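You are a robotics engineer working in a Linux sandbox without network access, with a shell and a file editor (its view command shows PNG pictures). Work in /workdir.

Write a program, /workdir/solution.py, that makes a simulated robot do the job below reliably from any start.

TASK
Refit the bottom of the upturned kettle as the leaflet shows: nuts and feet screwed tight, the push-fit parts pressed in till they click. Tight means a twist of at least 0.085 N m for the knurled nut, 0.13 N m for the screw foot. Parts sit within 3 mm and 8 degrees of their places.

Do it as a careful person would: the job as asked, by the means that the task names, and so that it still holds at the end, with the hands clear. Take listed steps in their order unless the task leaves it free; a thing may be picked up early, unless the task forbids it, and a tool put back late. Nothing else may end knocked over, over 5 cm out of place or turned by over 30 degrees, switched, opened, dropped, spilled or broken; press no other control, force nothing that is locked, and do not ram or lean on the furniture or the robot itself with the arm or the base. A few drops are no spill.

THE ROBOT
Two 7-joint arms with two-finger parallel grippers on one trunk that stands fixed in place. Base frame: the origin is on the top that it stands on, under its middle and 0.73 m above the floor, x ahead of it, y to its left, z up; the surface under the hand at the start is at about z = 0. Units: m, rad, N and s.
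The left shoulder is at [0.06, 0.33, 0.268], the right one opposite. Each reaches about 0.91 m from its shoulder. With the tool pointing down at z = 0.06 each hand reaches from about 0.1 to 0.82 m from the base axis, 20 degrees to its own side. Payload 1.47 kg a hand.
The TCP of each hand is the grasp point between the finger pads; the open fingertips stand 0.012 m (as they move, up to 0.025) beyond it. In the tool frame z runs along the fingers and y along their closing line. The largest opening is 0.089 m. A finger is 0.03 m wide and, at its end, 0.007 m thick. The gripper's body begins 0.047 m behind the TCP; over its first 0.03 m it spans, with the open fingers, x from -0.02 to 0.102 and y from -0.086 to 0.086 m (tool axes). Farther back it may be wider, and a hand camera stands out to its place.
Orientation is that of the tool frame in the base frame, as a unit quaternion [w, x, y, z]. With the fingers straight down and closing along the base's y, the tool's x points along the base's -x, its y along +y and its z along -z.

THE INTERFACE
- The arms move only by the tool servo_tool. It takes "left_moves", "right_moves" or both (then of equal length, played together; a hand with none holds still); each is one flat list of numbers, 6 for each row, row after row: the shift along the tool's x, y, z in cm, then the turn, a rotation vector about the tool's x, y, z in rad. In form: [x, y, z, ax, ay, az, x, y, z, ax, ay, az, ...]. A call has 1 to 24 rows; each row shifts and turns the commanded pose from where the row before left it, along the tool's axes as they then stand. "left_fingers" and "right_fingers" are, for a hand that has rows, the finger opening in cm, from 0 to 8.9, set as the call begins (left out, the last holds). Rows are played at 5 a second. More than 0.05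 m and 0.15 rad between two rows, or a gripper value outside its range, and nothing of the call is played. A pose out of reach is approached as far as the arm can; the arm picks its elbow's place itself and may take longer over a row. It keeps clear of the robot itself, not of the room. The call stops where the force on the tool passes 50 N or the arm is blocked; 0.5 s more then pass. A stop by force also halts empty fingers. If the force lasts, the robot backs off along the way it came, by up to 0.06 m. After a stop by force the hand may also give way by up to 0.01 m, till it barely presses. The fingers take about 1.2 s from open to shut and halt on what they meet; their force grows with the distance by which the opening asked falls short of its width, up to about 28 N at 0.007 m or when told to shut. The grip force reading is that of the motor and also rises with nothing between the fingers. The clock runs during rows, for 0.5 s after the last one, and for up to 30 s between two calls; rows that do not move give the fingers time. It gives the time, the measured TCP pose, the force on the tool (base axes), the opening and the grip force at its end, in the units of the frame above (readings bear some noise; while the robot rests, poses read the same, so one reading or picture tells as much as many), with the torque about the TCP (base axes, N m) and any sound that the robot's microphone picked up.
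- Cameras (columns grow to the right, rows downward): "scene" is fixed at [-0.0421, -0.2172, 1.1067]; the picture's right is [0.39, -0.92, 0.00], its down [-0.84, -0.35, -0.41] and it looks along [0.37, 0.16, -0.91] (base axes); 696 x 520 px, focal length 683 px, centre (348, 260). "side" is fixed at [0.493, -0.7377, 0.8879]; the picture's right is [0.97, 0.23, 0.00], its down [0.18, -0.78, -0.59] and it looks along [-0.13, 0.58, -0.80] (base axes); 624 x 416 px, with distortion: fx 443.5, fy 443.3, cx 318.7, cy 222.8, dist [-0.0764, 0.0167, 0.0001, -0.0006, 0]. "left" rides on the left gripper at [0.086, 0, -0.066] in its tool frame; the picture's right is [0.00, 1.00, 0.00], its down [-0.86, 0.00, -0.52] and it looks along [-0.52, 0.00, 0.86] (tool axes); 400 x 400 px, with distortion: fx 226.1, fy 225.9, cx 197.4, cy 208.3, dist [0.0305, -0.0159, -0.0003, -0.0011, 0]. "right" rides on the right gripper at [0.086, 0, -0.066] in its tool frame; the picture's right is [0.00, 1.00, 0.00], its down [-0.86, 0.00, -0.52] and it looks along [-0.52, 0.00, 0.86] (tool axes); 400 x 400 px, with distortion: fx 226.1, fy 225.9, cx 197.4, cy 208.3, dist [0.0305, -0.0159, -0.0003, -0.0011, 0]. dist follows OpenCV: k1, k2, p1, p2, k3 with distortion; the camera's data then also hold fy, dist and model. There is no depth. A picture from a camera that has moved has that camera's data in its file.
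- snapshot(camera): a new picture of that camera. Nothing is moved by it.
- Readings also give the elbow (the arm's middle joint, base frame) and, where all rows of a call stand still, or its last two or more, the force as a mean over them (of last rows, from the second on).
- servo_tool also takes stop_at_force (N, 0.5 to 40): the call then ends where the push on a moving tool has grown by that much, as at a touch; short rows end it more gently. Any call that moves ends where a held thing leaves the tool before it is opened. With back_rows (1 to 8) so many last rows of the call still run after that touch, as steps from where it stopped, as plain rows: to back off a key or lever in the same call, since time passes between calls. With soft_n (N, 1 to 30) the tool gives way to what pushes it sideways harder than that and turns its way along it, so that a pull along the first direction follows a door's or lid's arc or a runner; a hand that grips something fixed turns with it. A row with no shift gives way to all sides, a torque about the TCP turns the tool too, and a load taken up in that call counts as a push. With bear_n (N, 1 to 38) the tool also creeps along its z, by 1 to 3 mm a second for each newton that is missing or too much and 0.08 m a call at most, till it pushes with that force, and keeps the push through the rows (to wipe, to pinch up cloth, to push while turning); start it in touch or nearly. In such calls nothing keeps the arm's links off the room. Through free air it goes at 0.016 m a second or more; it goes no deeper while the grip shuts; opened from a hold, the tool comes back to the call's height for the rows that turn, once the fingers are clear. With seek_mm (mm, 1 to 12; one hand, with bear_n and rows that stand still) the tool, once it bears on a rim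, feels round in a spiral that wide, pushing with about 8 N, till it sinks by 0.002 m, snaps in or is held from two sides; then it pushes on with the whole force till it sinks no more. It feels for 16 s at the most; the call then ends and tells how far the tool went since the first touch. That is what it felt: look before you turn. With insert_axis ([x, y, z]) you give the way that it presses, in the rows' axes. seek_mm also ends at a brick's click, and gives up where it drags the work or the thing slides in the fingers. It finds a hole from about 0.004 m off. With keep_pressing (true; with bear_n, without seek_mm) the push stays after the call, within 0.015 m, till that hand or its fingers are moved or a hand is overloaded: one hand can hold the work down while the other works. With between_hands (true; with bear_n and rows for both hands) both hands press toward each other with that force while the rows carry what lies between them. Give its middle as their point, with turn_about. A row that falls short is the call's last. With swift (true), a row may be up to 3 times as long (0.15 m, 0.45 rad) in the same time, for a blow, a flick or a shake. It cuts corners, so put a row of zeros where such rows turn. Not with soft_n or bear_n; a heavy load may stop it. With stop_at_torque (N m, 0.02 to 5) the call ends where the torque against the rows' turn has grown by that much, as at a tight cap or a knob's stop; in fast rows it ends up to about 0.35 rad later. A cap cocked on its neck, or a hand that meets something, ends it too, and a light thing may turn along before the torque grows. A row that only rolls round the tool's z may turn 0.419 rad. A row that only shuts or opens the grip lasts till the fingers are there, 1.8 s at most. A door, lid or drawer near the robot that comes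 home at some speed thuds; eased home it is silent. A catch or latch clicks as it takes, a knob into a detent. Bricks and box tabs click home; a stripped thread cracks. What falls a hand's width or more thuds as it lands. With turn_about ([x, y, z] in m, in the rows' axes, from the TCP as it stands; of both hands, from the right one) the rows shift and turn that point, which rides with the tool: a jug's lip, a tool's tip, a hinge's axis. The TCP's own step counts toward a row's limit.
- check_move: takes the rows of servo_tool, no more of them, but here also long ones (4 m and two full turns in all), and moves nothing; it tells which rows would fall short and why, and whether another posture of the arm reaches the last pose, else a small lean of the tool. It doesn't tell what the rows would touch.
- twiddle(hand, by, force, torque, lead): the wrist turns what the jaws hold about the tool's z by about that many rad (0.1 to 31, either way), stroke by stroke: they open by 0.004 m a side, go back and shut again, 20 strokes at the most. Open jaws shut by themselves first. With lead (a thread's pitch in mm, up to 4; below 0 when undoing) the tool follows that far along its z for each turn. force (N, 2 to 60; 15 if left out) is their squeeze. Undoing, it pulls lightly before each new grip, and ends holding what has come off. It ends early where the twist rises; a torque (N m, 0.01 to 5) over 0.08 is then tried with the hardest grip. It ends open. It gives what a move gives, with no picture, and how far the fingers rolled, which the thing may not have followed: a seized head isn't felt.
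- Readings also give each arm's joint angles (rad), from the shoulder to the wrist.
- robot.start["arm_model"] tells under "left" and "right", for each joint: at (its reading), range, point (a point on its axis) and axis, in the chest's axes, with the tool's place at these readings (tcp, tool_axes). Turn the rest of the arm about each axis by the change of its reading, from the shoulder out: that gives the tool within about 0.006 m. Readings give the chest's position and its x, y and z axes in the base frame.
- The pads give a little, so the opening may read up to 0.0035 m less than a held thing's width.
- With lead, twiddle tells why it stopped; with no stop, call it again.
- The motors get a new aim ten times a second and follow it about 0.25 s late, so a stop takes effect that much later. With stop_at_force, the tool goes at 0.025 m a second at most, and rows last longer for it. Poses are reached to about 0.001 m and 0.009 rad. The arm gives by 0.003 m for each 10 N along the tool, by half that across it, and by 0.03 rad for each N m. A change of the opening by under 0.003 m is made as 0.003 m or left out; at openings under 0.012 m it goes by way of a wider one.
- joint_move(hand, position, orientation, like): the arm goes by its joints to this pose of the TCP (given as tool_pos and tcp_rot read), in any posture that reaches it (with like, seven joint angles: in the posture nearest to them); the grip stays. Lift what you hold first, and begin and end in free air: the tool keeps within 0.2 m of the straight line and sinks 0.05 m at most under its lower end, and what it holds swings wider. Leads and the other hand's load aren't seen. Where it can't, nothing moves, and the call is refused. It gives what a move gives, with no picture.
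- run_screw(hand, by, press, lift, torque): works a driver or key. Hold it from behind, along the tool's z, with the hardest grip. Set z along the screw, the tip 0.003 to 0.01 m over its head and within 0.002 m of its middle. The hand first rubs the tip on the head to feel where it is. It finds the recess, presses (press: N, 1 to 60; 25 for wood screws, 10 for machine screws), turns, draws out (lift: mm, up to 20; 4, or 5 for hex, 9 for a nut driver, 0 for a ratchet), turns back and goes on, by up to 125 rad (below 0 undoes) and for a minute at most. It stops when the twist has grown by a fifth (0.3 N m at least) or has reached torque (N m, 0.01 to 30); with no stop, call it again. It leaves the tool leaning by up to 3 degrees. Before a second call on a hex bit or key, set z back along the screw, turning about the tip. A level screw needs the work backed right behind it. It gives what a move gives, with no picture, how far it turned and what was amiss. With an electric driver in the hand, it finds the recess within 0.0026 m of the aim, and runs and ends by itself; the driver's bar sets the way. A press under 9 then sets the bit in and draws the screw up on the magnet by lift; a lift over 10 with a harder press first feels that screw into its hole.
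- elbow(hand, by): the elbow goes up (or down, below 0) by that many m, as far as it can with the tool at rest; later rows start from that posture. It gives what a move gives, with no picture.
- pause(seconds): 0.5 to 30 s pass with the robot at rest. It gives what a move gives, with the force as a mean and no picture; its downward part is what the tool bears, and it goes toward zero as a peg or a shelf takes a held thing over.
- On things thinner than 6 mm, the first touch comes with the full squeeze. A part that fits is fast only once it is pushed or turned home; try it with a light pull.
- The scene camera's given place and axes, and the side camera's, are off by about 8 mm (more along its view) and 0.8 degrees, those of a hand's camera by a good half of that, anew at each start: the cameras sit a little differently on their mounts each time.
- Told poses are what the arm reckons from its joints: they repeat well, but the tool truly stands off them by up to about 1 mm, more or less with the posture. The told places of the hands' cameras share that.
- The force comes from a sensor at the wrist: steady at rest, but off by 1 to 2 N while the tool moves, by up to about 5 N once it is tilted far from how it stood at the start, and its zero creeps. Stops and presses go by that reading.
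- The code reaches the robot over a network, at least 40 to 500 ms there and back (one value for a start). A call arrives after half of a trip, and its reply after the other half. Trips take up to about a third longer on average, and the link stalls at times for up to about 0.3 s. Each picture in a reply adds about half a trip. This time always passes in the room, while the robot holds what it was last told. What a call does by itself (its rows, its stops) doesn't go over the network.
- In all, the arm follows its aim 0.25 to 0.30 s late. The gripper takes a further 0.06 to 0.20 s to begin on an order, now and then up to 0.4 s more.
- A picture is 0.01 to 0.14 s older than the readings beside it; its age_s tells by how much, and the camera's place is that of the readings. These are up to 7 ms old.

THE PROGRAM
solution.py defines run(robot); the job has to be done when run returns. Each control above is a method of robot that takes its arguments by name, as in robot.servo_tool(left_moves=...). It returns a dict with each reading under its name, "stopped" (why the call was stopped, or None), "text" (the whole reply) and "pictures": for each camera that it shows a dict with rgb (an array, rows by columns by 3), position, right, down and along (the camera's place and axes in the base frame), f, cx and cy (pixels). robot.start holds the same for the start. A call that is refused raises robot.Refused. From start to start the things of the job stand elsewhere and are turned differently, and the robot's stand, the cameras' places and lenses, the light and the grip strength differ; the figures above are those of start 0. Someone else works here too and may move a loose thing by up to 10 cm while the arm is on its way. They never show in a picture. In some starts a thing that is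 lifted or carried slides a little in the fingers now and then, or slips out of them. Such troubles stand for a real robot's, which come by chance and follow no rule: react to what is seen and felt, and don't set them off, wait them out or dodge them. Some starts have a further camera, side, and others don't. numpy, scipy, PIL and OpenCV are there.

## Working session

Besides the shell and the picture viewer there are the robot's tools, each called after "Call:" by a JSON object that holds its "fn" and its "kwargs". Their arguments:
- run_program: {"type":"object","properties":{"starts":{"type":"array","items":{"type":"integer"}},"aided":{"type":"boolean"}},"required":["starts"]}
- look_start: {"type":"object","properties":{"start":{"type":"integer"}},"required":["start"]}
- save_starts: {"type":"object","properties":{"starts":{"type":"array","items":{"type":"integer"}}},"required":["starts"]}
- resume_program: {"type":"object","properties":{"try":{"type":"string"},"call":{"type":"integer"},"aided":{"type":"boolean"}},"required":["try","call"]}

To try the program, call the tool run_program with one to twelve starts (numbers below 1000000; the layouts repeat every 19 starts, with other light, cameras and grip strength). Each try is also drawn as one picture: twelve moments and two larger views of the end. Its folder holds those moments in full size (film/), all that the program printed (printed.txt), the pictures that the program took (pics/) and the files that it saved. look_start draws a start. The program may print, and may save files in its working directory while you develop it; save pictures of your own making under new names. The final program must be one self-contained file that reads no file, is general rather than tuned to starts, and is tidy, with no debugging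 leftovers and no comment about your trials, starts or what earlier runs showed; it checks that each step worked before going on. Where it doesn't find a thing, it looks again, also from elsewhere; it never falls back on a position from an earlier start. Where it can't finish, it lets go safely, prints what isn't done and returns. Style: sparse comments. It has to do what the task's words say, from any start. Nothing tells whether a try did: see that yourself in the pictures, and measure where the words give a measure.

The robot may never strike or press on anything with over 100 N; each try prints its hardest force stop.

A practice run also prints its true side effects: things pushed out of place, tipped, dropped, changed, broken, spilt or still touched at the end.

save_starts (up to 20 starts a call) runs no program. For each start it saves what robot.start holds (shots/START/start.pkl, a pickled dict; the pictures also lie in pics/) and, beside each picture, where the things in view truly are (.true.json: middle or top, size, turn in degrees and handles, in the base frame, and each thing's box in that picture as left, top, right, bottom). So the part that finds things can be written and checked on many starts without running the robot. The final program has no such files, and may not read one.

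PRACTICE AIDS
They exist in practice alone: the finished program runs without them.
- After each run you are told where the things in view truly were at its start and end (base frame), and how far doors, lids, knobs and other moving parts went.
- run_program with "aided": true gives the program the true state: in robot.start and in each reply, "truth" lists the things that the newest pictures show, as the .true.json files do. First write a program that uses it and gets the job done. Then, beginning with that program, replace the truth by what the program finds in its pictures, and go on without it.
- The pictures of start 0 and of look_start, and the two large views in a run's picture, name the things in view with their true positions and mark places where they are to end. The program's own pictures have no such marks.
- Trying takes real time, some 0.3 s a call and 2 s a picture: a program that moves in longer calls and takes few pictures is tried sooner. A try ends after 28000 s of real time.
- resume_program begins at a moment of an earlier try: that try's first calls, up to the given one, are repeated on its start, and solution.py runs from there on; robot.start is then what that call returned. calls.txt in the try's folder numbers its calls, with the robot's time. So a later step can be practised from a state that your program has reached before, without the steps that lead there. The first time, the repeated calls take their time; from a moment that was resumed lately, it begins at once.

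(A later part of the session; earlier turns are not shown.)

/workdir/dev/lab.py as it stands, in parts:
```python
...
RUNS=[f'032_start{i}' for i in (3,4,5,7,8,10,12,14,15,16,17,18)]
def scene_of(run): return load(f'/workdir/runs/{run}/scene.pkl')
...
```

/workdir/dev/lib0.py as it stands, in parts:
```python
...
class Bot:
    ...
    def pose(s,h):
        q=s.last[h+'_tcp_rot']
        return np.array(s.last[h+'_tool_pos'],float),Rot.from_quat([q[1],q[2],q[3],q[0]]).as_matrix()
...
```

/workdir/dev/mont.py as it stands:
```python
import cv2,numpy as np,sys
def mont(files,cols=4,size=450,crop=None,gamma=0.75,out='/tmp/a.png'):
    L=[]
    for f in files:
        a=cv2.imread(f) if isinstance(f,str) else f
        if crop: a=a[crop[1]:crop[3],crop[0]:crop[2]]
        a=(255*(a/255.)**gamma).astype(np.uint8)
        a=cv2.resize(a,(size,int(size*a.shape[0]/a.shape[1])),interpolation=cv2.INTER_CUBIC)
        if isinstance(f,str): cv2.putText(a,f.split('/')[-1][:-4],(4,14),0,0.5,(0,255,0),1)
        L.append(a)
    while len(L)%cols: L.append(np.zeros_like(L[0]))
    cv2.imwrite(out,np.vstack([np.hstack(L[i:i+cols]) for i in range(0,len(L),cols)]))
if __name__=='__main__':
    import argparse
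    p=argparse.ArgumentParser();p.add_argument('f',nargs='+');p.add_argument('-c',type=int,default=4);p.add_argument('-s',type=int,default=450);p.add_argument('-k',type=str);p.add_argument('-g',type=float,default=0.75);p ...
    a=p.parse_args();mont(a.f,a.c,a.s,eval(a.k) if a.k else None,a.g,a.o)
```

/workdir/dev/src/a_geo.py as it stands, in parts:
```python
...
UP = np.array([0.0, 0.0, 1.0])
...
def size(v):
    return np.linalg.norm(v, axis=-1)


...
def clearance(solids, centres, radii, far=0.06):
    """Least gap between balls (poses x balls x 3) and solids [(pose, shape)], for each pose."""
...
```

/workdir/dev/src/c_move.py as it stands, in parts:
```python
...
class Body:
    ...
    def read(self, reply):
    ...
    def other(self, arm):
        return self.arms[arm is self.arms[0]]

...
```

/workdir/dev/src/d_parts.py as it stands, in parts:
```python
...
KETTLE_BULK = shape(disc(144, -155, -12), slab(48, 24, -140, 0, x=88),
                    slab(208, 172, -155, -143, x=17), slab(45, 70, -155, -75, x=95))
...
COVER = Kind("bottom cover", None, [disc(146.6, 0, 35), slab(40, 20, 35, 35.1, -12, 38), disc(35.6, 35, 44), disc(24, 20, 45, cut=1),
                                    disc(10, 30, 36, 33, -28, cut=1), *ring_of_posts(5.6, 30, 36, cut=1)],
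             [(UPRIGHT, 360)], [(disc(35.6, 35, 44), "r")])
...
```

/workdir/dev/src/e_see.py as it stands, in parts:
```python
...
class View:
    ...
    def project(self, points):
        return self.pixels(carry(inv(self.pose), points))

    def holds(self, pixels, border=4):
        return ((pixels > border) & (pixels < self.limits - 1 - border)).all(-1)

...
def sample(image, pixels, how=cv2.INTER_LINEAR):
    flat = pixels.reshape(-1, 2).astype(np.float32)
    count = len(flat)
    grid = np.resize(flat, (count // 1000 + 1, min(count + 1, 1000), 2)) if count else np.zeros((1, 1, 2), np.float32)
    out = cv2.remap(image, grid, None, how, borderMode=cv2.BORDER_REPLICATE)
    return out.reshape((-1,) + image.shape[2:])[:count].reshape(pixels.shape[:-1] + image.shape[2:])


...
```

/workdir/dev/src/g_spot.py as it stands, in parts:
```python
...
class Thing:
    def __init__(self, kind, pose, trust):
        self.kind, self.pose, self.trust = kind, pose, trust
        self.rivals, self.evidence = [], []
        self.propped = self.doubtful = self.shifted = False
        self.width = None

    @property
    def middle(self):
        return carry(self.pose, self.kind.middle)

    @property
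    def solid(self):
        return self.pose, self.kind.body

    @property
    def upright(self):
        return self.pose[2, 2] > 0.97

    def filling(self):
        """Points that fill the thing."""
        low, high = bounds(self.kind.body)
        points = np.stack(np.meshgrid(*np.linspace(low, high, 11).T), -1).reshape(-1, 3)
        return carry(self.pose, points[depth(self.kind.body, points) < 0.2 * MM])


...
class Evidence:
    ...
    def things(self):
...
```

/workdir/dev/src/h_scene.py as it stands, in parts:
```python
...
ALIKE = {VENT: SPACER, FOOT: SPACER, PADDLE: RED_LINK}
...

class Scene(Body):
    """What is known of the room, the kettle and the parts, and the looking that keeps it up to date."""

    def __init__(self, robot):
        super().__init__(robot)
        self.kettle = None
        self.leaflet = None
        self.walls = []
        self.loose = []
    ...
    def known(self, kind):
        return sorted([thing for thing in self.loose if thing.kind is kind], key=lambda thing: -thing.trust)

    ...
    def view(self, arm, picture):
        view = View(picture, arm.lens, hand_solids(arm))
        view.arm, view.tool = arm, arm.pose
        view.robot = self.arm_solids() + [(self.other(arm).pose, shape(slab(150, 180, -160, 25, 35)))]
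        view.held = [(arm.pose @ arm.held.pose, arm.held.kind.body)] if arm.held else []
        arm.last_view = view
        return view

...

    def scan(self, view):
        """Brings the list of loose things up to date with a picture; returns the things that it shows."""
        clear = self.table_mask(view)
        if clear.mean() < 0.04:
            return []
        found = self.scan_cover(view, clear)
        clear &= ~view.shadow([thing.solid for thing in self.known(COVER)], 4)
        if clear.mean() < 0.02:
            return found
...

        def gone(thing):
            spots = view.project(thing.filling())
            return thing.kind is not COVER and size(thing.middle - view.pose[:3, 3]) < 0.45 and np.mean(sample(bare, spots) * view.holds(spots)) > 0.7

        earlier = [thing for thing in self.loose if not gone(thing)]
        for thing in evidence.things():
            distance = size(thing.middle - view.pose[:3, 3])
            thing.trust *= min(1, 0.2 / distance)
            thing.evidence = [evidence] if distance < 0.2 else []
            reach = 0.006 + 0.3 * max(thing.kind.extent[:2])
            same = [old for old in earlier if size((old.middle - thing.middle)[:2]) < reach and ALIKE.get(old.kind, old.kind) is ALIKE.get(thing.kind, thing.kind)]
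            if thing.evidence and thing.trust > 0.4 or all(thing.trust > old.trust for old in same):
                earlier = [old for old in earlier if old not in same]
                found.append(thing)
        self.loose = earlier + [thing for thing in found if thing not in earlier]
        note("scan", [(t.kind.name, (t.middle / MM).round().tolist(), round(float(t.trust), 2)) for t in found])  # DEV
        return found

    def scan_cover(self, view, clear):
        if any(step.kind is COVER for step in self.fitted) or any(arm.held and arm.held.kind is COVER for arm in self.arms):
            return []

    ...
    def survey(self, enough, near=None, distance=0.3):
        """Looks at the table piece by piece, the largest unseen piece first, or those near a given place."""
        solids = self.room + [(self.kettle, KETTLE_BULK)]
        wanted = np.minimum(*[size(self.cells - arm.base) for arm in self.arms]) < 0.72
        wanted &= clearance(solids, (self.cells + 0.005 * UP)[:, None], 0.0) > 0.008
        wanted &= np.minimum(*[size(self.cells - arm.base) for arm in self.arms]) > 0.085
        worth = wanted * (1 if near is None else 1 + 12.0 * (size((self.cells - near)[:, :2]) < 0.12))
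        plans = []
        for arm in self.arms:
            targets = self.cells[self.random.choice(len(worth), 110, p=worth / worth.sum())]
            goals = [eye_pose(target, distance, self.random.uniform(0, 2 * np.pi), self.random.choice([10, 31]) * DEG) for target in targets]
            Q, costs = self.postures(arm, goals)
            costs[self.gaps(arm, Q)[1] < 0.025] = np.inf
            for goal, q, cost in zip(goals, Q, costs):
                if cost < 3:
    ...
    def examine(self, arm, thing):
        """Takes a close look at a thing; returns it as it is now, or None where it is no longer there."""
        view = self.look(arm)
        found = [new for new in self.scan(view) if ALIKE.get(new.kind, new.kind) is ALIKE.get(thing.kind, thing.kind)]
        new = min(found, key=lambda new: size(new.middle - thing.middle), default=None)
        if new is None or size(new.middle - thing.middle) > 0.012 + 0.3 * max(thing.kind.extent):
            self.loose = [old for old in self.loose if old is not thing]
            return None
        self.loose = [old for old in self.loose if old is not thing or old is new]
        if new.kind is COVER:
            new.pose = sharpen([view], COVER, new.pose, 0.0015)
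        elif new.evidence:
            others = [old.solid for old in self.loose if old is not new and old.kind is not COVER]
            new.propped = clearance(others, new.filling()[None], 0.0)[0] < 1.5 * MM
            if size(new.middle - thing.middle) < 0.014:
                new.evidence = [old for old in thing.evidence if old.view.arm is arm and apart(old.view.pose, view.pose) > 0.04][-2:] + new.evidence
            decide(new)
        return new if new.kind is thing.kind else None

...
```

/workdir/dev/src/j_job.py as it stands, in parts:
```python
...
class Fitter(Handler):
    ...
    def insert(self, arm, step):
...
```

```bash
cd /workdir; cat dev/src/i_grasp.py; cat dev/x_keep.py; cat dev/lab.py; cat /tmp/p1.py
```

```text
# ---------------------------------------------------------------- planning grasps

PAD_GAP = 1.7 * MM


class Plan:
    """A way to a tool pose: by the joints to the hover pose, then straight in."""

    def __init__(self, cost, arm, goal, hover, posture, opening, tag):
        self.cost, self.arm, self.goal, self.hover, self.posture, self.opening, self.tag = cost, arm, goal, hover, posture, opening, tag
        self.way = (hover - goal)[:3, 3] / apart(hover, goal)


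class Grasp:
    """A tool pose in a part's frame; lay is the turn to set the part down in, None where it goes to the kettle."""

    def __init__(self, pose, width, cost=0.0, lay=None):
        self.pose, self.width, self.cost, self.lay = pose, width, cost, lay
        self.onward = None


def closings(kind, up):
    """The level lines that a part can be pinched along: prism, frame (y along the line, z up) and width."""
    for prism, axes in kind.pinches:
        low, high = bounds(prism)
        if axes != "r":
            lines = [np.eye(3)["xyz".index(axis)] for axis in axes]
        elif abs(up[2]) > 0.7:
            lines = np.c_[np.cos(ROUND), np.sin(ROUND), 0 * ROUND][:12]
        else:
            lines = [np.cross(UP, up) / size(up[:2])]
        for line in lines:
            if abs(line @ up) < 0.45:
                ahead = np.cross(line, up) / size(np.cross(line, up))
                T = at(*(low + high) / 2)
                T[:3, :3] = np.c_[ahead, line, np.cross(ahead, line)]
                yield prism, T, 2 * prism[0, 2] if axes == "r" else np.abs(line) @ (high - low)


def fitting_grasps(step):
    """Grasps from straight above on the upright part."""
    for _, T, width in closings(step.kind, UP):
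        if width < 0.05:
            for half in 0, np.pi:
                yield Grasp(at(*T[:2, 3], step.tip + fingertip(width), heading(T) + half) @ DOWN, width)


def moving_grasps(thing, righting):
    """Grasps to set a part down elsewhere: as it lies or, with the hand leaning one way and then the other, a quarter turn nearer upright."""
    kind, up = thing.kind, thing.pose[2, :3]
    filling = carry(inv(thing.pose), thing.filling())
    face = np.mgrid[-16:16.1, 0:1, -16:16.1].reshape(3, -1).T * MM
    aside, deep = np.mgrid[-20:20.1, -5:14:0.5].reshape(2, -1) * MM
    for prism, T, width in closings(kind, up):
        touch = face[depth(prism, carry(T, face + (0, width / 2 - 0.25 * MM, 0))) < 0]
        points = carry(inv(T), filling)
        turns = [0] if not righting else [turn for turn in (np.pi / 2, -np.pi / 2) if (spin(y=turn) @ inv(T))[2, 2] > up[2] + 0.5]
        for turn in turns:
            leans = -np.sign(turn) * np.array([30, 36, 45, 54, 60]) if turn else np.array([0, 20, -20, 35, -35, 50, -50, 60, -60])
            for lean in leans * DEG:
                x, _, z = (touch @ spin(y=lean)[:3, :3]).T
                covered = ((np.abs(x - aside[:, None]) < PAD - MM) & (z > -deep[:, None]) & (z < 0.024 - deep[:, None])).sum(1) / len(touch)
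                before, after = (-aside * np.sin(a) - deep * np.cos(a) - PAD * abs(np.sin(a)) - carry(spin(y=b), points)[:, 2].min()
                                 for a, b in ((lean, 0), (lean + turn, turn)))
                drop = np.maximum(PAD_GAP - after, 0)
                cost = 0.7 / (covered + 0.02) + 20 * np.abs(aside) + 0.8 * lean ** 2 + (drop > 0) + drop * (300 + 900 * (kind.extent[2] > 0.02))
                for floor in (PAD_GAP,) if turn else (PAD_GAP, 0.005, 0.008):
                    i = np.where(before >= floor, cost, np.inf).argmin()
                    if covered[i] > 0.15 and before[i] >= floor:
                        for half in 0, np.pi:
                            pose = T @ spin(y=lean) @ at(aside[i], 0, fingertip(width) - deep[i], half) @ DOWN
                            lay = (spin(y=turn) @ inv(T) if turn else thing.pose).copy()
                            lay[:3, 3] = 0
                            if carry(at(z=drop[i]) @ kind.resting(lay) @ pose, palm_balls(width + 0.012)[:, :3]).T[2].min() > 0.026:
                                yield Grasp(pose, width, cost[i], lay)


class Planner(Scene):
    def fine_gap(self, poses, opening):
        """How far the hand keeps from everything but the table under its fingers."""
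        near = [thing.solid for thing in self.loose if size(poses[:, :3, 3] - thing.middle).min() < 0.2]
        solids = self.room + near + [(self.kettle, KETTLE_BULK), (self.kettle, self.assembly())]
        fingers, palm = finger_balls(opening), palm_balls(opening)
        return np.minimum(clearance(solids, carry(poses, fingers[:, :3]), fingers[:, 3], 0.01),
                          clearance(solids + [TABLE], carry(poses, palm[:, :3]), palm[:, 3] + 0.004, 0.01))

    def plans(self, arms, goals, opening, costs=None, tags=None):
        """Plans for those tool poses that can be reached, straight down or along the fingers."""
        goals = np.array(goals)
        gaps = self.fine_gap(goals, opening)
        free = np.flatnonzero(gaps > 0.3 * MM)
        leaning = free[goals[free, 2, 2] > -0.98]
        index, ways = np.r_[free, leaning], np.vstack([np.tile(UP, (len(free), 1)), -goals[leaning, :3, 2]])
        if not len(index):
            return []
        goals, gaps, rise = goals[index], gaps[index], np.full(len(index), 0.05)
        for _ in range(12):
            cramped = self.hand_gap(arms[0], moved(goals, ways * rise[:, None]), opening) < 0.012
            rise += 0.01 * cramped
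            if not cramped.any():
                break
        for share in 0.12, 0.3, 0.5, 0.75:
            gaps = np.minimum(gaps, self.fine_gap(moved(goals, ways * rise[:, None] * share), opening))
        keep = np.flatnonzero(~cramped & (gaps > 0.3 * MM))
        hovers = moved(goals, ways * rise[:, None])
        out = []
        for arm in arms if len(keep) else []:
            for k, q, cost in zip(keep, *self.postures(arm, hovers[keep], opening, [goals[keep]])):
                cost += 400 * max(0.0055 - gaps[k], 0) + 8 * rise[k] + (0 if costs is None else costs[index[k]])
                if np.isfinite(cost):
                    out.append(Plan(cost - 1.5 * self.stands_at(arm, hovers[k]), arm, goals[k], hovers[k], q, opening, index[k] if tags is None else tags[index[k]]))
        return out

    def stands_at(self, arm, pose):
        return apart(arm.pose, pose) < 0.016 and size(turn_of(inv(arm.pose) @ pose)) < 0.22

    def seat_plans(self, arms, step, grasp):
        """Plans to bring a part in this grasp to its seat, at each turn that suits it."""
        yaws = np.arange(0, 2 * np.pi - 0.01, step.kind.period or 15 * DEG)
        return self.plans(arms, [self.kettle @ step.seat @ at(yaw=yaw) @ grasp.pose for yaw in yaws], grasp.width + 0.006)

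    def best_grasp(self, thing, grasps, arms):
        best = None
        grasps = sorted(grasps, key=lambda grasp: grasp.cost)
        for margin, extra in (0.012, 0), (0.007, 2.5):
            for first in range(0, len(grasps), 48):
                for width in {round(grasp.width, 4) for grasp in grasps[first:first + 48]}:
                    some = [grasp for grasp in grasps[first:first + 48] if round(grasp.width, 4) == width]
                    if best is None or some[0].cost + extra < best.cost - 0.6:
                        costs = [grasp.cost + extra for grasp in some]
                        plans = self.plans(arms, [thing.pose @ grasp.pose for grasp in some], min(width + margin, 0.0885), costs, some)
                        best = min(plans + [best] * (best is not None), key=lambda plan: plan.cost, default=None)
        return best

    def plan_grasp(self, thing, step):
        """The grasp that takes a part to its seat or, failing that, one that brings it nearer to being so taken."""
        if thing.upright and not thing.propped:
            best = []
            for arm in self.arms:
                grasps, onward = list(fitting_grasps(step)), {}
                for grasp in grasps:
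                    key = round(heading(grasp.pose) % (step.kind.period or 15 * DEG) + 1e-3, 2) if step.kind.period else 0
                    if key not in onward:
                        onward[key] = min(self.seat_plans([arm], step, grasp), key=lambda plan: plan.cost, default=None)
                    grasp.onward = onward[key]
                    grasp.cost = grasp.onward.cost if grasp.onward else np.inf
                best.append(self.best_grasp(thing, [grasp for grasp in grasps if grasp.onward], [arm]))
            plan = min(filter(None, best), key=lambda plan: plan.cost, default=None)
            if plan and (plan.cost - plan.tag.cost < 5 or thing.shifted):
                return plan
        elif not thing.propped:
            plan = self.best_grasp(thing, moving_grasps(thing, True), self.arms)
            if plan and (plan.cost - plan.tag.cost < 5 and plan.tag.cost < min(g.cost for g in moving_grasps(thing, True)) + 2 or thing.shifted):
                return plan
        else:
            plan = None
        plan = self.best_grasp(thing, moving_grasps(thing, False), self.arms) or plan
        if plan is None:
            raise Trouble("no way to take the %s" % thing.kind.name)
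        return plan

    def free_spots(self, arm, kind):
        """Bare places on the table with room for the hand, the best first."""
        radius = size(kind.extent[:2]) / 2
        tall = self.room + [(self.kettle, KETTLE_HULL)] + [(at(*other.base), shape(disc(150, 0, 300))) for other in self.arms]
        column = self.cells[:, None] + UP * np.array([[0.01], [0.15]])
        roomy = clearance(tall, column, 0.0, 0.16)
        around = clearance([thing.solid for thing in self.loose], column[:, :1], radius, 0.06)
        bare = np.array([self.bare[size(self.cells - cell) < radius + 0.022].all() for cell in self.cells])
        reach = size(self.cells - arm.base)
        cost = 1.5 * size((self.cells - arm.pose[:3, 3])[:, :2]) - 7 * roomy - 14 * around + 5 * np.maximum(np.abs(reach - 0.38) - 0.08, 0)
        cost += 3 * ~bare + 9 * (around < 0.02) + 9 * (roomy < 0.05 + radius)
        spots = []
        for _ in range(5):
            spots.append((self.cells[cost.argmin()], cost.min()))
            cost = cost + 9 * (size(self.cells - spots[-1][0]) < 0.05)
        return spots


import pickle, time, zlib
T0 = time.time(); DEVB = [None]; LOG = []
def note(*a):
    b = DEVB[0]
    line = '%7.1f %4d ' % (b.reply['time_s'], getattr(b, 'calls', 0)) if b else ''
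    line += ' '.join(str(x) for x in a).replace('np.float64', '').replace('np.float32', '')
    LOG.append(line); open('log.txt', 'a').write(line + '\n')
def watch(b): DEVB[0] = b
def called(b, control, a):
    b.calls = getattr(b, 'calls', 0) + 1
    r = b.reply; h = a.get('hand') or ('left' if 'left_moves' in a else 'right' if 'right_moves' in a else getattr(b, 'lasthand', 'left')); b.lasthand = h
    arm = b.arms[h == 'right']
    open('calls_dev.txt', 'a').write('%7.1f %4d %s %s p %s w %.1f g %.1f F %s M %s %s | %s | %s\n' % (r['time_s'], b.calls, control[:5], h[0], (arm.pose[:3, 3] * 1000).round(1), r[h + '_gripper_width'] * 1000, r[h + '_gripper_force'], arm.force, arm.torque,
        {k: (len(v) // 6 if k.endswith('moves') else round(v, 2)) for k, v in a.items() if k not in ('hand', 'position', 'orientation', 'like')}, r['stopped'], r.get('heard')))
    if r.get('heard') and 'snap' not in str(r['heard']): note('HEARD', r['heard'])
    if r['stopped'] and 'stop_at_force' not in a and 'stop_at_torque' not in a: note('STOPPED', r['stopped'])
def keep(b, arm, reply, tag=''):
    b.n = getattr(b, 'n', 0) + 1; b.calls = getattr(b, 'calls', 0) + 1
    d = dict(reply['pictures'][arm.name]); d['state'] = {k: v for k, v in b.reply.items() if k not in ('pictures', 'text', 'truth')}
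    d['truth'] = reply.get('truth'); d['hand'] = arm.name; d['lens'] = arm.lens
    d['scene'] = dict(kettle=b.kettle, leaflet=b.leaflet, walls=b.walls, room=b.room, lens={a.name: a.lens for a in b.arms}, fitted=len(b.fitted), parking=[a.parking for a in b.arms],
                      loose=[(t.kind.name, t.pose, t.trust) for t in b.loose], bare=b.bare, held=arm.held and (arm.held.kind.name, arm.held.pose, arm.held.width))
    pickle.dump(d, open('v%03d.pkl' % b.n, 'wb'))
    note('[v%03d %s real %.0f cpu %.0f]' % (b.n, arm.name, time.time() - T0, time.process_time()))
def report(b):
    print('sim %.0f real %.0f cpu %.0f' % (b.reply['time_s'], time.time() - T0, time.process_time()), 'seeks', sum('SEEK' in l for l in LOG))
    for l in [l for l in LOG if 'TROUBLE' in l or 'HEARD' in l][:6]: print(l[:110])
import os;os.environ.setdefault('OMP_NUM_THREADS','1');os.environ.setdefault('OPENBLAS_NUM_THREADS','1')
import glob,pickle,time,sys,json
for _f in sorted(glob.glob('/workdir/dev/src/*.py')): exec(compile(open(_f).read(),_f,'exec'))
sys.path.insert(0,'/workdir/dev')
from mont import mont
def load(f): return pickle.load(open(f,'rb'))
CAL0=dict(zip(('left','right'),load('/workdir/dev/cal0.pkl')))
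class Snap: pass
def state(p):
    st=p['state'];h=min(('left','right'),key=lambda h:size(np.array(st[h+'_tool_pos'])-p['position']));a=Snap();w,x,y,z=st[h+'_tcp_rot']
    a.name=h;a.pose=at(*st[h+'_tool_pos']);a.pose[:3,:3]=Rotation.from_quat([x,y,z,w]).as_matrix();a.opening=min(st[h+'_gripper_width'],.0889);return a
def view0(f,cal=CAL0):
    p=load(f);a=state(p);v=View(p,cal[a.name],hand_solids(a));v.arm=a;return v
def draw(v,items,zoom=3,crop=None,centre=None):
    im=cv2.resize(np.uint8(v.rgb[:,:,::-1]),None,fx=zoom,fy=zoom,interpolation=cv2.INTER_CUBIC);allp=[]
    for k,(pose,body) in enumerate(items):
        uv=v.project(carry(pose,shown_edges(v,body,pose,[o for j,o in enumerate(items) if j!=k])[0]));allp.append(uv)
        for u in uv: cv2.circle(im,tuple(int(a*16) for a in (u+.5)*zoom-.5),13,[(0,255,0),(0,255,255),(255,0,255)][k%3],-1,cv2.LINE_AA,4)
    if crop:
        if centre is None: centre=(allp[0].min(0)+allp[0].max(0))/2 if len(allp[0]) else (200,200)
        c=np.clip(centre,crop/2,400-crop/2).astype(int)-crop//2; im=im[c[1]*zoom:(c[1]+crop)*zoom,c[0]*zoom:(c[0]+crop)*zoom]
    return im
KET=at(0.40485,-0.12038,0.1547,-np.pi/2)
def show(T): return f'{(T[:3,3]*1000).round(2)} yaw {heading(T)/DEG:.2f}'
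STARTS=list(range(19))+[19,22,27,1008,5003]
def sviews(i):
    s=load(f'/workdir/shots/{i}/start.pkl');out=[]
    for h in('left','right'):
        p=dict(s['pictures'][h]);p['state']=s;a=state(p);v=View(p,screens=hand_solids(a));v.arm=a;out.append(v)
    return out
def rview(run,n,lens=None):
    p=load(f'/workdir/runs/{run}/v{n:03d}.pkl');h=p['hand'];st=p['state']
    class R: pass
    r=R();r.start=dict(st);r.start['arm_model']=ARM_MODEL(run)
    b=Scene(r);arm=b.arms[h=='right'];arm.lens=p['lens'] if lens is None else lens[h]
    v=b.view(arm,p);v.truth=p['truth'];v.body=b;return v
def ARM_MODEL(run):
    return load('/workdir/shots/0/start.pkl')['arm_model']
RUNS=[f'032_start{i}' for i in (3,4,5,7,8,10,12,14,15,16,17,18)]
def scene_of(run): return load(f'/workdir/runs/{run}/scene.pkl')
def nviews(run): return len(glob.glob(f'/workdir/runs/{run}/v*.pkl'))
def sv(run,n,sc=None):
    sc=sc or scene_of(run);v=rview(run,n,sc['lens']);b=v.body
    b.kettle,b.leaflet,b.walls,b.room=sc['kettle'],sc['leaflet'],sc['walls'],sc['room'];return v
def note(*a): print(*a) if os.environ.get('V') else None
def called(*a): pass
def keep(*a): pass
KN={k.name:k for k in KINDS+[COVER]}
import sys;sys.path.insert(0,'/workdir/dev')
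from lab import *
for run in RUNS[int(sys.argv[1])::int(sys.argv[2])]:
    sc=scene_of(run);v=sv(run,3,sc)
    class R: pass
    r=R();r.start=sc['start'];b=Fitter(r);b.kettle,b.leaflet,b.walls,b.room=sc['kettle'],sc['leaflet'],sc['walls'],sc['room'];b.plan_parking()
    t0=time.time();first=sc['close'][0][0];done=None
    for n in range(3,first):
        v=sv(run,n,sc);b.scan(v)
        if done is None and b.complete(): done=n
    print('==',run,'complete at',done,'of',first-1,'t',round(time.time()-t0))
    out=[]
    for t in b.loose:
        d,q=min(((size(t.middle[:2]-q['centre'][:2]),q) for q in sc['things']),key=lambda a:a[0]+.01*(a[1]['name']!=t.kind.name))
        if (d>.004 or q['name']!=t.kind.name or abs(np.degrees(np.arccos(t.pose[2,2].clip(-1,1)))-q['tilt'])>45) and not(t.kind is HOLDER and t.trust>.25): out.append(f'{t.kind.name} {t.trust:.2f} z{t.pose[2,2]:.0f} {(t.middle[:2]*1000).round()} ({q["name"]} {d*1000:.0f})')
    print(len(b.loose),'; '.join(out))
    pickle.dump([(t.kind.name,t.pose,t.trust) for t in b.loose]+[b.bare],open(f'/tmp/loose_{run}.pkl','wb'))
```

```bash
cd /workdir; cat dev/src/j_job.py; cat dev/fake.py
```

```text
# ---------------------------------------------------------------- handling

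class Handler(Planner):
    def gripping(self, arm):
        least = 0.0185 if arm.held.kind is SEAL else arm.held.width - 0.004
        return arm.opening > least and self.reply[arm.name + "_gripper_force"] > (2.5 if arm.held.kind is SEAL else 8)

    def check_hold(self, arm):
        if not self.gripping(arm):
            name, self.last_place = arm.held.kind.name, arm.pose[:3, 3]
            arm.hold(None)
            raise Trouble("the %s slipped out" % name)

    def look_round(self, thing):
        """Goes to where a thing shows from another side."""
        eyes = [evidence.view.pose[:3, 3] for evidence in thing.evidence]
        options = []
        for arm in [thing.evidence[-1].view.arm] if eyes else self.arms:
            goals = np.array([eye_pose(thing.middle, distance, yaw, tilt * DEG) for distance, tilt in ((0.165, 0), (0.175, 20), (0.19, 45), (0.19, -12)) for yaw in ROUND[::2]])
            Q, costs = self.postures(arm, goals, 0.04)
            costs[self.hand_gap(arm, goals, 0.04) < 0.01] = np.inf
            for goal, q, cost in zip(goals, Q, costs):
                eye = carry(goal, CAMERA)
                if np.isfinite(cost) and not blocked(KETTLE_HULL, carry(inv(self.kettle), thing.middle[None]), carry(inv(self.kettle), eye))[0]:
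                    options.append((cost + sum(40 * max(0.13 - size(eye - other), 0) for other in eyes), arm, goal, q))
        if not options:
            raise Trouble("no good view of the %s" % thing.kind.name)
        _, arm, goal, q = min(options, key=lambda option: option[0])
        self.fingers(arm, 0.04)
        self.go(arm, goal, q)
        return arm

    def take(self, step):
        """Ends with the step's part held upright from above."""
        thing, watcher, shifts = None, None, 0
        for _ in range(20):
            if thing is None:
                thing, watcher = self.find(step.kind, self.last_place), None
            self.last_place, thing.shifted = thing.middle, shifts > 0
            if thing.doubtful or not (thing.upright or thing.evidence):
                watcher = self.look_round(thing)
                thing = self.examine(watcher, thing)
                continue
            plan = self.plan_grasp(thing, step)
            arm, grasp = plan.arm, plan.tag
            note("plan", step.kind.name, arm.name, "cost", round(plan.cost, 2), round(grasp.cost, 2), "lean", round(np.arccos(-plan.goal[2, 2]) / DEG), "final" if grasp.lay is None else grasp.lay[2, :3].round(1), (thing.middle / MM).round(1), thing.pose[2, :3].round(2))  # DEV
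            if step.kind is COVER and grasp.lay is None and not self.measured_from(grasp.onward):
                self.measure_kettle(grasp.onward)
                watcher = None
            if abs(arm.opening - plan.opening) > 0.002:
                self.fingers(arm, plan.opening)
            if watcher is not arm or not self.stands_at(arm, plan.hover):
                self.go(arm, plan.hover, plan.posture)
                thing, watcher = self.examine(arm, thing), arm
                continue
            self.pick(plan, thing)
            if grasp.lay is None:
                return arm, grasp
            shifts += size(grasp.lay[2, :3] - thing.pose[2, :3]) < 0.1 and not thing.propped
            thing, watcher = self.put(arm, grasp.lay), None
        raise Trouble("the %s does not come right" % step.kind.name)

    def measured_from(self, plan):
        return self.gauge is not None and self.gauge[0] is plan.arm and size(turn_of(inv(self.gauge[1]) @ plan.goal)) < 0.6

    def measure_kettle(self, plan):
        """The cover hides the kettle, so the camera measures it beforehand from where the hand will come."""
        self.go(plan.arm, plan.hover, plan.posture)
        self.track_kettle(self.look(plan.arm))
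        self.gauge = plan.arm, plan.goal

    def pick(self, plan, thing):
        arm, grasp = plan.arm, plan.tag
        self.slide(arm, moved(plan.goal, plan.way * 0.025))
        if self.slide(arm, plan.goal, step=0.005, stop_at_force=5)["stopped"] and apart(arm.pose, plan.goal) > 0.002:
            self.loose.remove(thing)
            raise Trouble("the fingers met something on the way to the %s" % thing.kind.name)
        self.settle(arm, plan.goal)
        self.fingers(arm, 0.02 if thing.kind is SEAL else 0)
        held = Thing(thing.kind, inv(arm.pose) @ thing.pose, 1)
        held.pose[1, 3], held.width = inv(grasp.pose)[1, 3], grasp.width
        note("pick", "width", round(arm.opening / MM, 1), "of", round(grasp.width / MM, 1), "off", ((inv(plan.goal) @ arm.pose)[:3, 3] / MM).round(2))  # DEV
        self.loose.remove(thing)
        arm.hold(held)
        if not self.gripping(arm) or arm.opening > grasp.width + 0.004:
            arm.hold(None)
            self.fingers(arm, plan.opening)
            self.slide(arm, plan.hover)
            self.scan(self.look(arm))
            raise Trouble("the fingers did not close on the %s" % thing.kind.name)
        if thing.kind in (BLUE_LINK, RED_LINK) and grasp.lay is None and (arm.opening > 0.013) != (grasp.width > 0.013):
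            held.pose, held.width = held.pose @ at(yaw=np.pi / 2), 0.026 - grasp.width
        self.look(arm)  # DEV
        self.slide(arm, plan.hover)
        self.check_hold(arm)

    def put(self, arm, lay):
        """Sets the held part down on a bare place, turned as given."""
        held = arm.held
        opening = min(held.width + 0.012, 0.0885)
        tool = held.kind.resting(lay) @ inv(held.pose)
        drop = max(PAD_GAP - 0.7 * MM - carry(tool, [(x, 0, fingertip(held.width)) for x in (-PAD, PAD)])[:, 2].min(), 0)
        for _ in range(4):
            spots = self.free_spots(arm, held.kind)
            goals = [at(*spot[:2], drop, yaw) @ tool for spot, _ in spots for yaw in ROUND[::2]]
            plan = min(self.plans([arm], goals, opening, np.repeat([cost for _, cost in spots], 12)), key=lambda plan: plan.cost, default=None)
            if plan is None:
                raise Trouble("no place to set the %s down" % held.kind.name)
            self.go(arm, plan.hover, plan.posture)
            self.check_hold(arm)
            self.scan(self.look(arm))
            placed = Thing(held.kind, moved(plan.goal @ held.pose, -drop * UP), 0.6)
            if self.fine_gap(plan.goal[None], opening)[0] > 0 and clearance([thing.solid for thing in self.loose], placed.filling()[None], 0.0)[0] > 0.005:
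                break
        note("put", (placed.middle / MM).round(1), "drop", round(drop / MM, 1), "lean", round(np.arccos(-plan.goal[2, 2]) / DEG), round(plan.cost, 2))  # DEV
        self.slide(arm, moved(plan.goal, UP * 0.012))
        self.settle(arm, moved(plan.goal, UP * 0.008))
        self.slide(arm, moved(plan.goal, -UP * 0.004), step=0.002, stop_at_force=2.5)
        self.fingers(arm, opening)
        arm.hold(None)
        self.slide(arm, plan.hover)
        self.loose.append(placed)
        return placed


# ---------------------------------------------------------------- fitting

class Fitter(Handler):
    def __init__(self, robot):
        super().__init__(robot)
        self.last_place = self.gauge = None
        self.zero = np.zeros(3)

    def height(self, arm, goal):
        return arm.pose[2, 3] - goal[2, 3]

    def inward(self, arm):
        way = (arm.base - arm.pose[:3, 3]) * (1, 1, 0)
        return way / size(way)

    def press(self, arm, most, done=lambda: False, stride=9):
        """Pushes straight down in steps, making up for the arm's sideways give."""
        start, leaned = arm.pose[:3, 3].copy(), (arm.force - self.zero)[2]
        for _ in range(16):
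            force = arm.force - self.zero
            if done() or force[2] > most - 2:
                break
            more = min(stride, most - force[2])
            aside = self.inward(arm) * (force[2] + more - leaned) * 0.06 * MM + (force * 0.12 * MM + 0.3 * (start - arm.pose[:3, 3])) * (1, 1, 0)
            leaned = force[2] + more
            self.nudge(arm, aside - UP * more * 0.4 * MM)

    def ease(self, arm):
        for _ in range(6):
            force = arm.force - self.zero
            if force[2] < 3:
                break
            self.nudge(arm, (UP * force[2] * 0.4 - self.inward(arm) * force[2] * 0.07 + force * (0.12, 0.12, 0)) * MM)

    def come_over(self, arm, pose):
        self.slide(arm, pose, rest=1)
        self.settle(arm, pose)
        self.call("pause", seconds=0.5)
        self.zero = arm.force

    def touch_down(self, arm, goal, force=4):
        self.slide(arm, moved(goal, -UP * 0.003), step=0.003, stop_at_force=force)

    def in_hand(self, arm, view):
        """How the held part has slid along the pads, as far as the camera can tell."""
        held = arm.held
        body, pose = centred(held.kind), arm.pose @ held.pose @ at(*held.kind.middle)
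        x, y, z = arm.pose[:3, :3].T
        free = np.array([np.r_[x, 0, 0, 0], np.r_[0, 0, 0, y], np.r_[y, 0, 0, 0], np.r_[0, 0, 0, z]])
        best = search([view], body, pose, grid(free, (0.008, 0.0005), (0.2, 0.05), (0.0005, 0.0005)), every=1 + 3 * (held.kind is COVER))
        best, agree, _ = refine([view], body, best, free[:3 + bool(held.kind.period)], reaches=(2, 1.5, 1.5, 1.2))
        note("in hand", ((best - pose)[:3, 3] @ arm.pose[:3, :3] / MM).round(2), (turn_of(best @ inv(pose)) @ arm.pose[:3, :3] / DEG).round(1), round(agree, 2))  # DEV
        return inv(arm.pose) @ best @ at(*-held.kind.middle), agree

    def insert(self, arm, step):
        held = arm.held
        plan = min(self.seat_plans([arm], step, Grasp(inv(held.pose), held.width)), key=lambda plan: plan.cost, default=None)
        if plan is None:
            raise Trouble("no way to the seat of the %s" % step.kind.name)
        seat = inv(self.kettle) @ plan.goal @ held.pose
        self.go(arm, plan.hover, plan.posture)
        self.check_hold(arm)
        if step.kind is not COVER:
            self.track_kettle(self.look(arm))
            self.slide(arm, moved(self.kettle @ seat @ inv(held.pose), UP * (step.meets + 0.012)))
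        view = self.look(arm)
        if step.kind is not COVER:
            self.track_kettle(view, 0.002)
        grip, agree = self.in_hand(arm, view)
        if step.kind is COVER and agree > 0.4:
            held.pose = grip
        goal = self.kettle @ seat @ inv(held.pose)
        clicks = self.clicks
        self.come_over(arm, moved(goal, UP * (step.meets + 0.004)))
        self.check_hold(arm)
        note("over", ((arm.pose - goal)[:3, 3] / MM).round(2))  # DEV
        self.enter(arm, step, goal)
        getattr(self, step.finish)(arm, step, goal, clicks)
        self.slide(arm, moved(arm.pose, UP * (plan.hover[2, 3] - arm.pose[2, 3])))

    def enter(self, arm, step, goal):
        """Lowers the part till it stops, and feels for its guide where it stops too high."""
        limit = (step.meets + step.sinks) / 2 if step.finish != "work_on" else step.meets - 0.002
        self.touch_down(arm, goal, 1.5 if step.kind is SEAL else 4)
        note("down", ((arm.pose - goal)[:3, 3] / MM).round(2), "limit", round(limit / MM, 1))  # DEV
        for reach in () if step.kind is SEAL else (2, 3, 4):
            if self.height(arm, goal) < limit:
                return
            self.play(arm, np.zeros((3, 6)), bear_n=6, seek_mm=reach)
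            note("SEEK", ((arm.pose - goal)[:3, 3] / MM).round(2), self.reply["text"].split("\n")[-1], self.reply["stopped"])  # DEV
            self.check_hold(arm)
        if step.kind is not SEAL and self.height(arm, goal) > limit:
            raise Trouble("the %s does not go onto its seat" % step.kind.name)

    def let_go(self, arm):
        self.ease(arm)
        self.fingers(arm, arm.held.width + 0.006)
        arm.hold(None)

    def lay(self, arm, step, goal, clicks):
        self.press(arm, 7)
        note("laid", ((arm.pose - goal)[:3, 3] / MM).round(2))  # DEV
        if self.height(arm, goal) > 0.002:
            raise Trouble("the %s stays too high" % step.kind.name)
        self.let_go(arm)

    def work_on(self, arm, step, goal, clicks):
        """Twists a snug part down onto its spigot."""
        for _ in range(14):
            if (arm.force - self.zero)[2] > 11:
                break
            self.play(arm, [(0, 0, 0.06, 0, 0, 0.1), (0, 0, 0.06, 0, 0, -0.2), (0, 0, 0.04, 0, 0, 0.1)])
        self.lay(arm, step, goal, clicks)

    def click(self, arm, step, goal, clicks):
        self.press(arm, 33, lambda: self.clicks > clicks or self.height(arm, goal) < -0.003)
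        note("clicked", self.clicks - clicks, ((arm.pose - goal)[:3, 3] / MM).round(2), (arm.force - self.zero).round(1))  # DEV
        self.let_go(arm)
        if self.clicks == clicks:
            self.push_on_top(arm, step, 0, 42, lambda: self.clicks > clicks)
        if self.clicks == clicks:
            raise Trouble("the %s does not click" % step.kind.name)

    def push_on_top(self, arm, step, opening, most, done):
        """Presses on a part with the fingertips; returns how high over its seat it ends."""
        top = step.kind.body[0, 6] if step.kind is SWITCH_ARM else step.kind.extent[2]
        spot = self.kettle @ step.seat @ at(*step.kind.pinches[0][0][0, :2], top + fingertip(opening))
        self.slide(arm, moved(arm.pose, UP * (spot[2, 3] + 0.034 - arm.pose[2, 3])))
        plan = min(self.plans([arm], [spot @ at(yaw=yaw) @ DOWN for yaw in ROUND], opening), key=lambda plan: plan.cost, default=None)
        if plan is None:
            raise Trouble("no room to press on the %s" % step.kind.name)
        local = inv(self.kettle) @ plan.goal
        self.fingers(arm, opening)
        self.go(arm, plan.hover, plan.posture)
        self.track_kettle(self.look(arm))
        goal = self.kettle @ local
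        self.come_over(arm, moved(goal, UP * (step.sinks + 0.006)))
        self.touch_down(arm, goal, 3)
        note("top", ((arm.pose - goal)[:3, 3] / MM).round(2))  # DEV
        self.press(arm, most, done)
        left = self.height(arm, goal)
        note("top pressed", round(left / MM, 2), (arm.force - self.zero).round(1))  # DEV
        self.ease(arm)
        return left

    def slip_over(self, arm, step, goal, clicks):
        """The seal is oval in the grip: it rounds out on the coupler's top, and is then pushed down from both sides."""
        for opening in 0.024, 0.028, 0.032, 0.038:
            self.fingers(arm, opening)
        arm.hold(None)
        if abs(self.push_on_top(arm, step, 0.0245, 22, lambda: False)) > 0.0025:
            raise Trouble("the seal does not go down")

    def free_arc(self, arm, axis, opening):
        """The widest range of turns of the tool about its present one that touches nothing."""
        turns = np.arange(-66, 67) * 5 * DEG
        poses = np.array([axis @ at(yaw=turn) for turn in turns])
        joint = arm.q[6] - arm.side * turns
        free = (self.fine_gap(poses, opening) > 1.2 * MM) & (joint > arm.low[6] + 0.2) & (joint < arm.high[6] - 0.2)
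        Q = np.c_[np.tile(arm.q[:6], (len(turns), 1)), joint]
        free &= self.gaps(arm, Q, opening)[0] > 0.004
        free[66] = True
        arcs = ndimage.label(free)[0]
        return turns[arcs == arcs[66]][[0, -1]]

    def screw(self, arm, step, goal, clicks):
        """Turns stroke by stroke, and at the end in small steps till the twist is there."""
        self.press(arm, 6)
        self.ease(arm)
        opening = arm.held.width + 0.006
        axis = moved(goal, (arm.pose - goal)[:3, 3] * (0.5, 0.5, 0))
        first, last = self.free_arc(arm, axis, opening)
        note("arc", round(first / DEG), round(last / DEG), "height", round(self.height(arm, goal) / MM, 2))  # DEV
        height, angle, turned, idle, slowly = step.sinks, 0.0, 0.0, [arm.torque[2]], False

        def turn_to(end, most, fingers=None, lead=0.0, **options):
            count = int(np.ceil(abs(end - angle) / most))
            row = (0, 0, 100 * lead * (end - angle) / count / 2 / np.pi, 0, 0, (end - angle) / count)
            self.play(arm, [np.zeros(6)] * (fingers is not None) + [row] * count, fingers, **options)
            middle = (angle + end) / 2
            return middle + wrap(turn_of(inv(axis) @ arm.pose)[2] - middle)

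        while turned < 2 * np.pi * (step.sinks / step.pitch + 4):
            if angle > last - 0.15:
                angle = turn_to(first, 0.4, opening)
                self.settle(arm, moved(axis, UP * height) @ at(yaw=first))
                idle.append(arm.torque[2])
                self.fingers(arm, 0) if slowly else None
                shut = None if slowly else 0
            else:
                shut = None
            before = angle
            if slowly:
                angle = turn_to(angle + 0.1, 0.4, shut)
            else:
                angle = turn_to(last, 0.4, shut, step.pitch, stop_at_torque=0.1)
            turned += angle - before
            height = max(height - step.pitch * (angle - before) / 2 / np.pi, 0)
            twist = arm.torque[2] - np.median(idle[-8:])
            note("stroke", slowly, round(turned / 2 / np.pi, 2), "twist", round(twist, 3), "w", round(arm.opening / MM, 1), (arm.force - self.zero).round(1), bool(self.reply["stopped"]))  # DEV
            self.check_hold(arm)
            if twist > step.twist:
                break
            slowly = twist > 0.035 or (not slowly and bool(self.reply["stopped"]))
        else:
            raise Trouble("the %s does not get tight" % step.kind.name)
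        self.play(arm, (0, 0, 0, 0, 0, -0.02))
        self.let_go(arm)

    def recover(self):
        """Lifts the hands clear and sets down what they hold."""
        for arm in self.arms:
            if not arm.held and arm.opening < 0.004:
                self.fingers(arm, 0.012)
            for _ in range(8):
                if self.hand_gap(arm, arm.pose[None], arm.opening)[0] > 0.011:
                    break
                self.slide(arm, moved(arm.pose, UP * 0.02 if arm.pose[2, 2] < -0.95 else -0.02 * arm.pose[:3, 2]))
            if arm.held:
                self.check_hold(arm)
                lay = arm.pose @ arm.held.pose
                self.put(arm, max((T for T, _ in arm.held.kind.rests), key=lambda T: T[2, :3] @ lay[2, :3]) * np.r_[1, 1, 1, 0] + np.diag([0, 0, 0, 1]))

    def fit(self, step):
        self.last_place = None
        for _ in range(6):
            try:
                self.recover()
                note("STEP", step.kind.name)  # DEV
                arm, _ = self.take(step)
                self.insert(arm, step)
                self.fitted.append(step)
                self.track_kettle(self.look(arm))
                return
            except Lost:
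                raise
            except Trouble as trouble:
                note("TROUBLE", trouble)  # DEV
                if step in self.fitted:
                    return
                reason = trouble
        raise reason

    def complete(self):
        wanted = [step.kind for step in STEPS] + [HOLDER]
        return all(sum(thing.trust > 0.22 for thing in self.known(kind)) >= wanted.count(kind) for kind in wanted)

    def work(self):
        for view in self.get_bearings():
            self.scan(view)
        self.survey(self.complete)
        for step in STEPS:
            self.fit(step)


def run(robot):
    fitter = Fitter(robot)
    watch(fitter)  # DEV
    try:
        fitter.work()
    except (Trouble, robot.Refused) as trouble:
        print("Stopped:", trouble)
    try:
        fitter.recover()
        for arm in fitter.arms:
            fitter.park(arm)
    except (Trouble, robot.Refused) as trouble:
        print("While clearing the hands:", trouble)
    left = [step.kind.name for step in STEPS if step not in fitter.fitted]
    print("Not done: " + ", ".join(left) if left else "All parts are fitted.")
    report(fitter)  # DEV
"""Kinematic stand-in for the robot: checks the planning without the simulator."""
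import pickle,numpy as np,sys,time
from scipy.spatial.transform import Rotation
class Fake:
    class Refused(Exception): pass
    def __init__(s,S,start):
        s.S=S;s.start=pickle.load(open(f'/workdir/shots/{start}/start.pkl','rb'));s.st=dict(s.start);s.arms={h:S['Arm'](h,s.start) for h in('left','right')};s.n=0
    def put(s,h,q):
        T=s.arms[h].tool(np.array([q]))[0];x,y,z,w=Rotation.from_matrix(T[:3,:3]).as_quat()
        s.st.update({h+'_joint angles':list(q),h+'_tool_pos':list(T[:3,3]),h+'_tcp_rot':[w,x,y,z]});s.st['time_s']+=2;s.n+=1;return dict(s.st)
    def joint_move(s,hand,position,orientation,like): return s.put(hand,like)
    def pause(s,seconds): return dict(s.st)
    def snapshot(s,camera):
        p=dict(s.start['pictures'][camera]);a=s.arms[camera];D=a.tool(np.array([s.st[camera+'_joint angles']]))[0]@np.linalg.inv(a.tool(np.array([s.start[camera+'_joint angles']]))[0])
        p['position']=D[:3,:3]@p['position']+D[:3,3]
        for k in('right','down','along'):p[k]=D[:3,:3]@p[k]
        return {'pictures':{camera:p}}
    def twiddle(s,**k): return dict(s.st)
    def servo_tool(s,**k):
        for h in('left','right'):
            if h+'_moves' in k:
                a=s.arms[h];q=np.array([s.st[h+'_joint angles']]);T=a.tool(q)[0]
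                for r in np.reshape(k[h+'_moves'],(-1,6)): T=T@s.S['frame'](r[:3]/100,r[3:]);q=a.solve(T[None],q)[0]
                s.put(h,q[0])
                if h+'_fingers' in k: s.st[h+'_gripper_width']=k[h+'_fingers']/100
        return dict(s.st)
if __name__=='__main__':
    import os;os.makedirs('/tmp/fake',exist_ok=True);os.chdir('/tmp/fake')
    S={};exec(open('/workdir/solution.py').read(),S);f=Fake(S,0);t=time.time();S['run'](f);print(f.n,'moves',time.time()-t)
```

```bash
cd /workdir; python - <<'E'
import re
p='dev/src/h_scene.py';s=open(p).read()
old=s[s.index("        def gone(thing):"):s.index("        self.loose = earlier + [thing for thing in found")]
new='''        def gone(thing):
            """Whether bare table shows in its place, or this picture should show it better than the one that did."""
            spots, distance = view.project(thing.filling()), size(thing.middle - view.pose[:3, 3])
            if thing.kind is COVER or distance > 0.45:
                return False
            open_share, bare_share = (np.mean(sample(mask, spots) * view.holds(spots, 8)) for mask in (np.float32(clear), bare))
            return bare_share > 0.7 or open_share > 0.99 and thing.trust < 0.45 * min(1, 0.2 / distance)

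        covers = [thing.solid for thing in self.known(COVER)]
        earlier = [thing for thing in self.loose if not gone(thing) and (thing.kind is COVER or clearance(covers, thing.middle[None, None], 0.0)[0] > 0)]
        for thing in evidence.things():
            distance = size(thing.middle - view.pose[:3, 3])
            thing.trust *= min(1, 0.2 / distance)
            thing.evidence = [evidence] if distance < 0.2 else []
            if thing.trust < 0.16 or not self.in_reach(thing.middle[None])[0]:
                continue
            same = [old for old in earlier if confusable(old, thing)]
            if thing.evidence and thing.trust > 0.4 or all(thing.weight > old.weight for old in same):
                earlier = [old for old in earlier if old not in same]
                found.append(thing)
'''
s=s.replace(old,new)
s=s.replace('''    def scan(self, view):''','''    def in_reach(self, points):
        reach = np.minimum(*[size((points - arm.base)[:, :2]) for arm in self.arms])
        free = clearance(self.room + [(self.kettle, KETTLE_BULK)], (points * (1, 1, 0) + 0.005 * UP)[:, None], 0.0)
        return (reach > 0.085) & (reach < 0.72) & (points[:, 0] > -0.005) & (free > 0.004)

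    def scan(self, view):''')
s=s.replace('''        solids = self.room + [(self.kettle, KETTLE_BULK)]
        wanted = np.minimum(*[size(self.cells - arm.base) for arm in self.arms]) < 0.72
        wanted &= clearance(solids, (self.cells + 0.005 * UP)[:, None], 0.0) > 0.008
        wanted &= np.minimum(*[size(self.cells - arm.base) for arm in self.arms]) > 0.085
''','''        wanted = self.in_reach(self.cells)
''')
s=s.replace('''class Scene(Body):''','''def family(thing):
    return ALIKE.get(thing.kind, thing.kind)


def confusable(one, other):
    """Whether two sightings are of the same thing."""
    small, large = sorted([one, other], key=lambda thing: max(thing.kind.extent))
    if family(one) is family(other):
        return size((one.middle - other.middle)[:2]) < 0.008 + 0.3 * max(large.kind.extent)
    return family(small).paint in large.kind.paints and clearance([large.solid], small.middle[None, None], 0.0)[0] < 0.004


class Scene(Body):''')
s=s.replace("ALIKE.get(new.kind, new.kind) is ALIKE.get(thing.kind, thing.kind)","family(new) is family(thing)")
open(p,'w').write(s)
p='dev/src/g_spot.py';s=open(p).read()
s=s.replace('''    @property
    def upright(self):''','''    @property
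    def weight(self):
        return self.trust * max(self.kind.extent) ** 0.4

    @property
    def upright(self):''')
open(p,'w').write(s)
E
python - <<'E'
import sys;sys.path.insert(0,'/workdir/dev')
from lab import *
P=[]
for run in RUNS:
    sc=scene_of(run)
    P+=[q['centre'][:2] for q in sc['things']]
P=np.array(P);print(P.min(0),P.max(0));print(sc.keys());print(sc['things'][0])
E
(python /tmp/p1.py 0 2 > /tmp/o0.txt 2>&1 & python /tmp/p1.py 1 2 > /tmp/o1.txt 2>&1; wait); cat /tmp/o0.txt /tmp/o1.txt
```

```text
[ 0.047 -0.444] [0.687 0.401]
dict_keys(['kettle', 'leaflet', 'walls', 'room', 'lens', 'start', 'things', 'close'])
{'name': 'thermal cut-out', 'centre': [0.406, 0.147, 0.007], 'size': [0.018, 0.018, 0.013], 'yaw': 56.0, 'tilt': 0, 'foot_top_z': [0.0, 0.013]}
== 032_start3 complete at None of 20 t 14
19 blue link 0.37 z1 [ 381. -231.] (blue link 3); vent cap 0.59 z1 [ 161. -154.] (screw foot 119)
== 032_start5 complete at 13 of 19 t 14
19 knurled nut 0.33 z0 [556. 227.] (knurled nut 2); pilot light 0.36 z1 [394. 218.] (pilot light 6)
== 032_start8 complete at 17 of 21 t 17
19 
== 032_start12 complete at 11 of 20 t 15
19 vent cap 0.49 z1 [ 487. -258.] (coupler seal 53); ceramic spacer 0.39 z1 [656. -49.] (ceramic spacer 4); bottom cover 0.39 z1 [ 632. -159.] (bottom cover 4); screw foot 0.65 z1 [ 219. -208.] (red link 53); blue link 0.54 z1 [267.  50.] (blue link 7)
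== 032_start15 complete at 13 of 21 t 15
19 blue link 0.27 z0 [557. 155.] (blue link 4)
== 032_start17 complete at 14 of 19 t 13
19 vent cap 0.43 z1 [ 401. -320.] (screw foot 89); screw foot 0.59 z1 [ 223. -149.] (red link 95)
== 032_start4 complete at 17 of 19 t 14
21 vent cap 0.59 z1 [235. -50.] (screw foot 43); coupler seal 0.20 z0 [  57. -713.] (screw foot 578); coupler seal 0.22 z0 [  34. -764.] (screw foot 634); screw foot 0.56 z1 [ 283. -235.] (screw foot 51)
== 032_start7 complete at 12 of 20 t 13
19 knurled nut 0.32 z0 [ 95. -33.] (knurled nut 1); screw foot 0.54 z1 [ 586. -101.] (ceramic spacer 76); pilot light 0.36 z0 [323. 155.] (pilot light 5); vent cap 0.55 z1 [ 195. -361.] (screw foot 75)
== 032_start10 complete at 14 of 25 t 15
19 vent cap 0.60 z1 [379. 147.] (thermal cut-out 52); thermal cut-out 0.31 z1 [403. 193.] (thermal cut-out 4); screw foot 0.64 z1 [ 291. -162.] (screw foot 126)
== 032_start14 complete at 15 of 21 t 15
19 
== 032_start16 complete at 13 of 22 t 16
19 blue link 0.42 z1 [179.  27.] (blue link 9)
== 032_start18 complete at 19 of 21 t 13
19 blue link 0.42 z1 [273. 394.] (blue link 7); ceramic spacer 0.39 z1 [ 86. -41.] (ceramic spacer 4)
```

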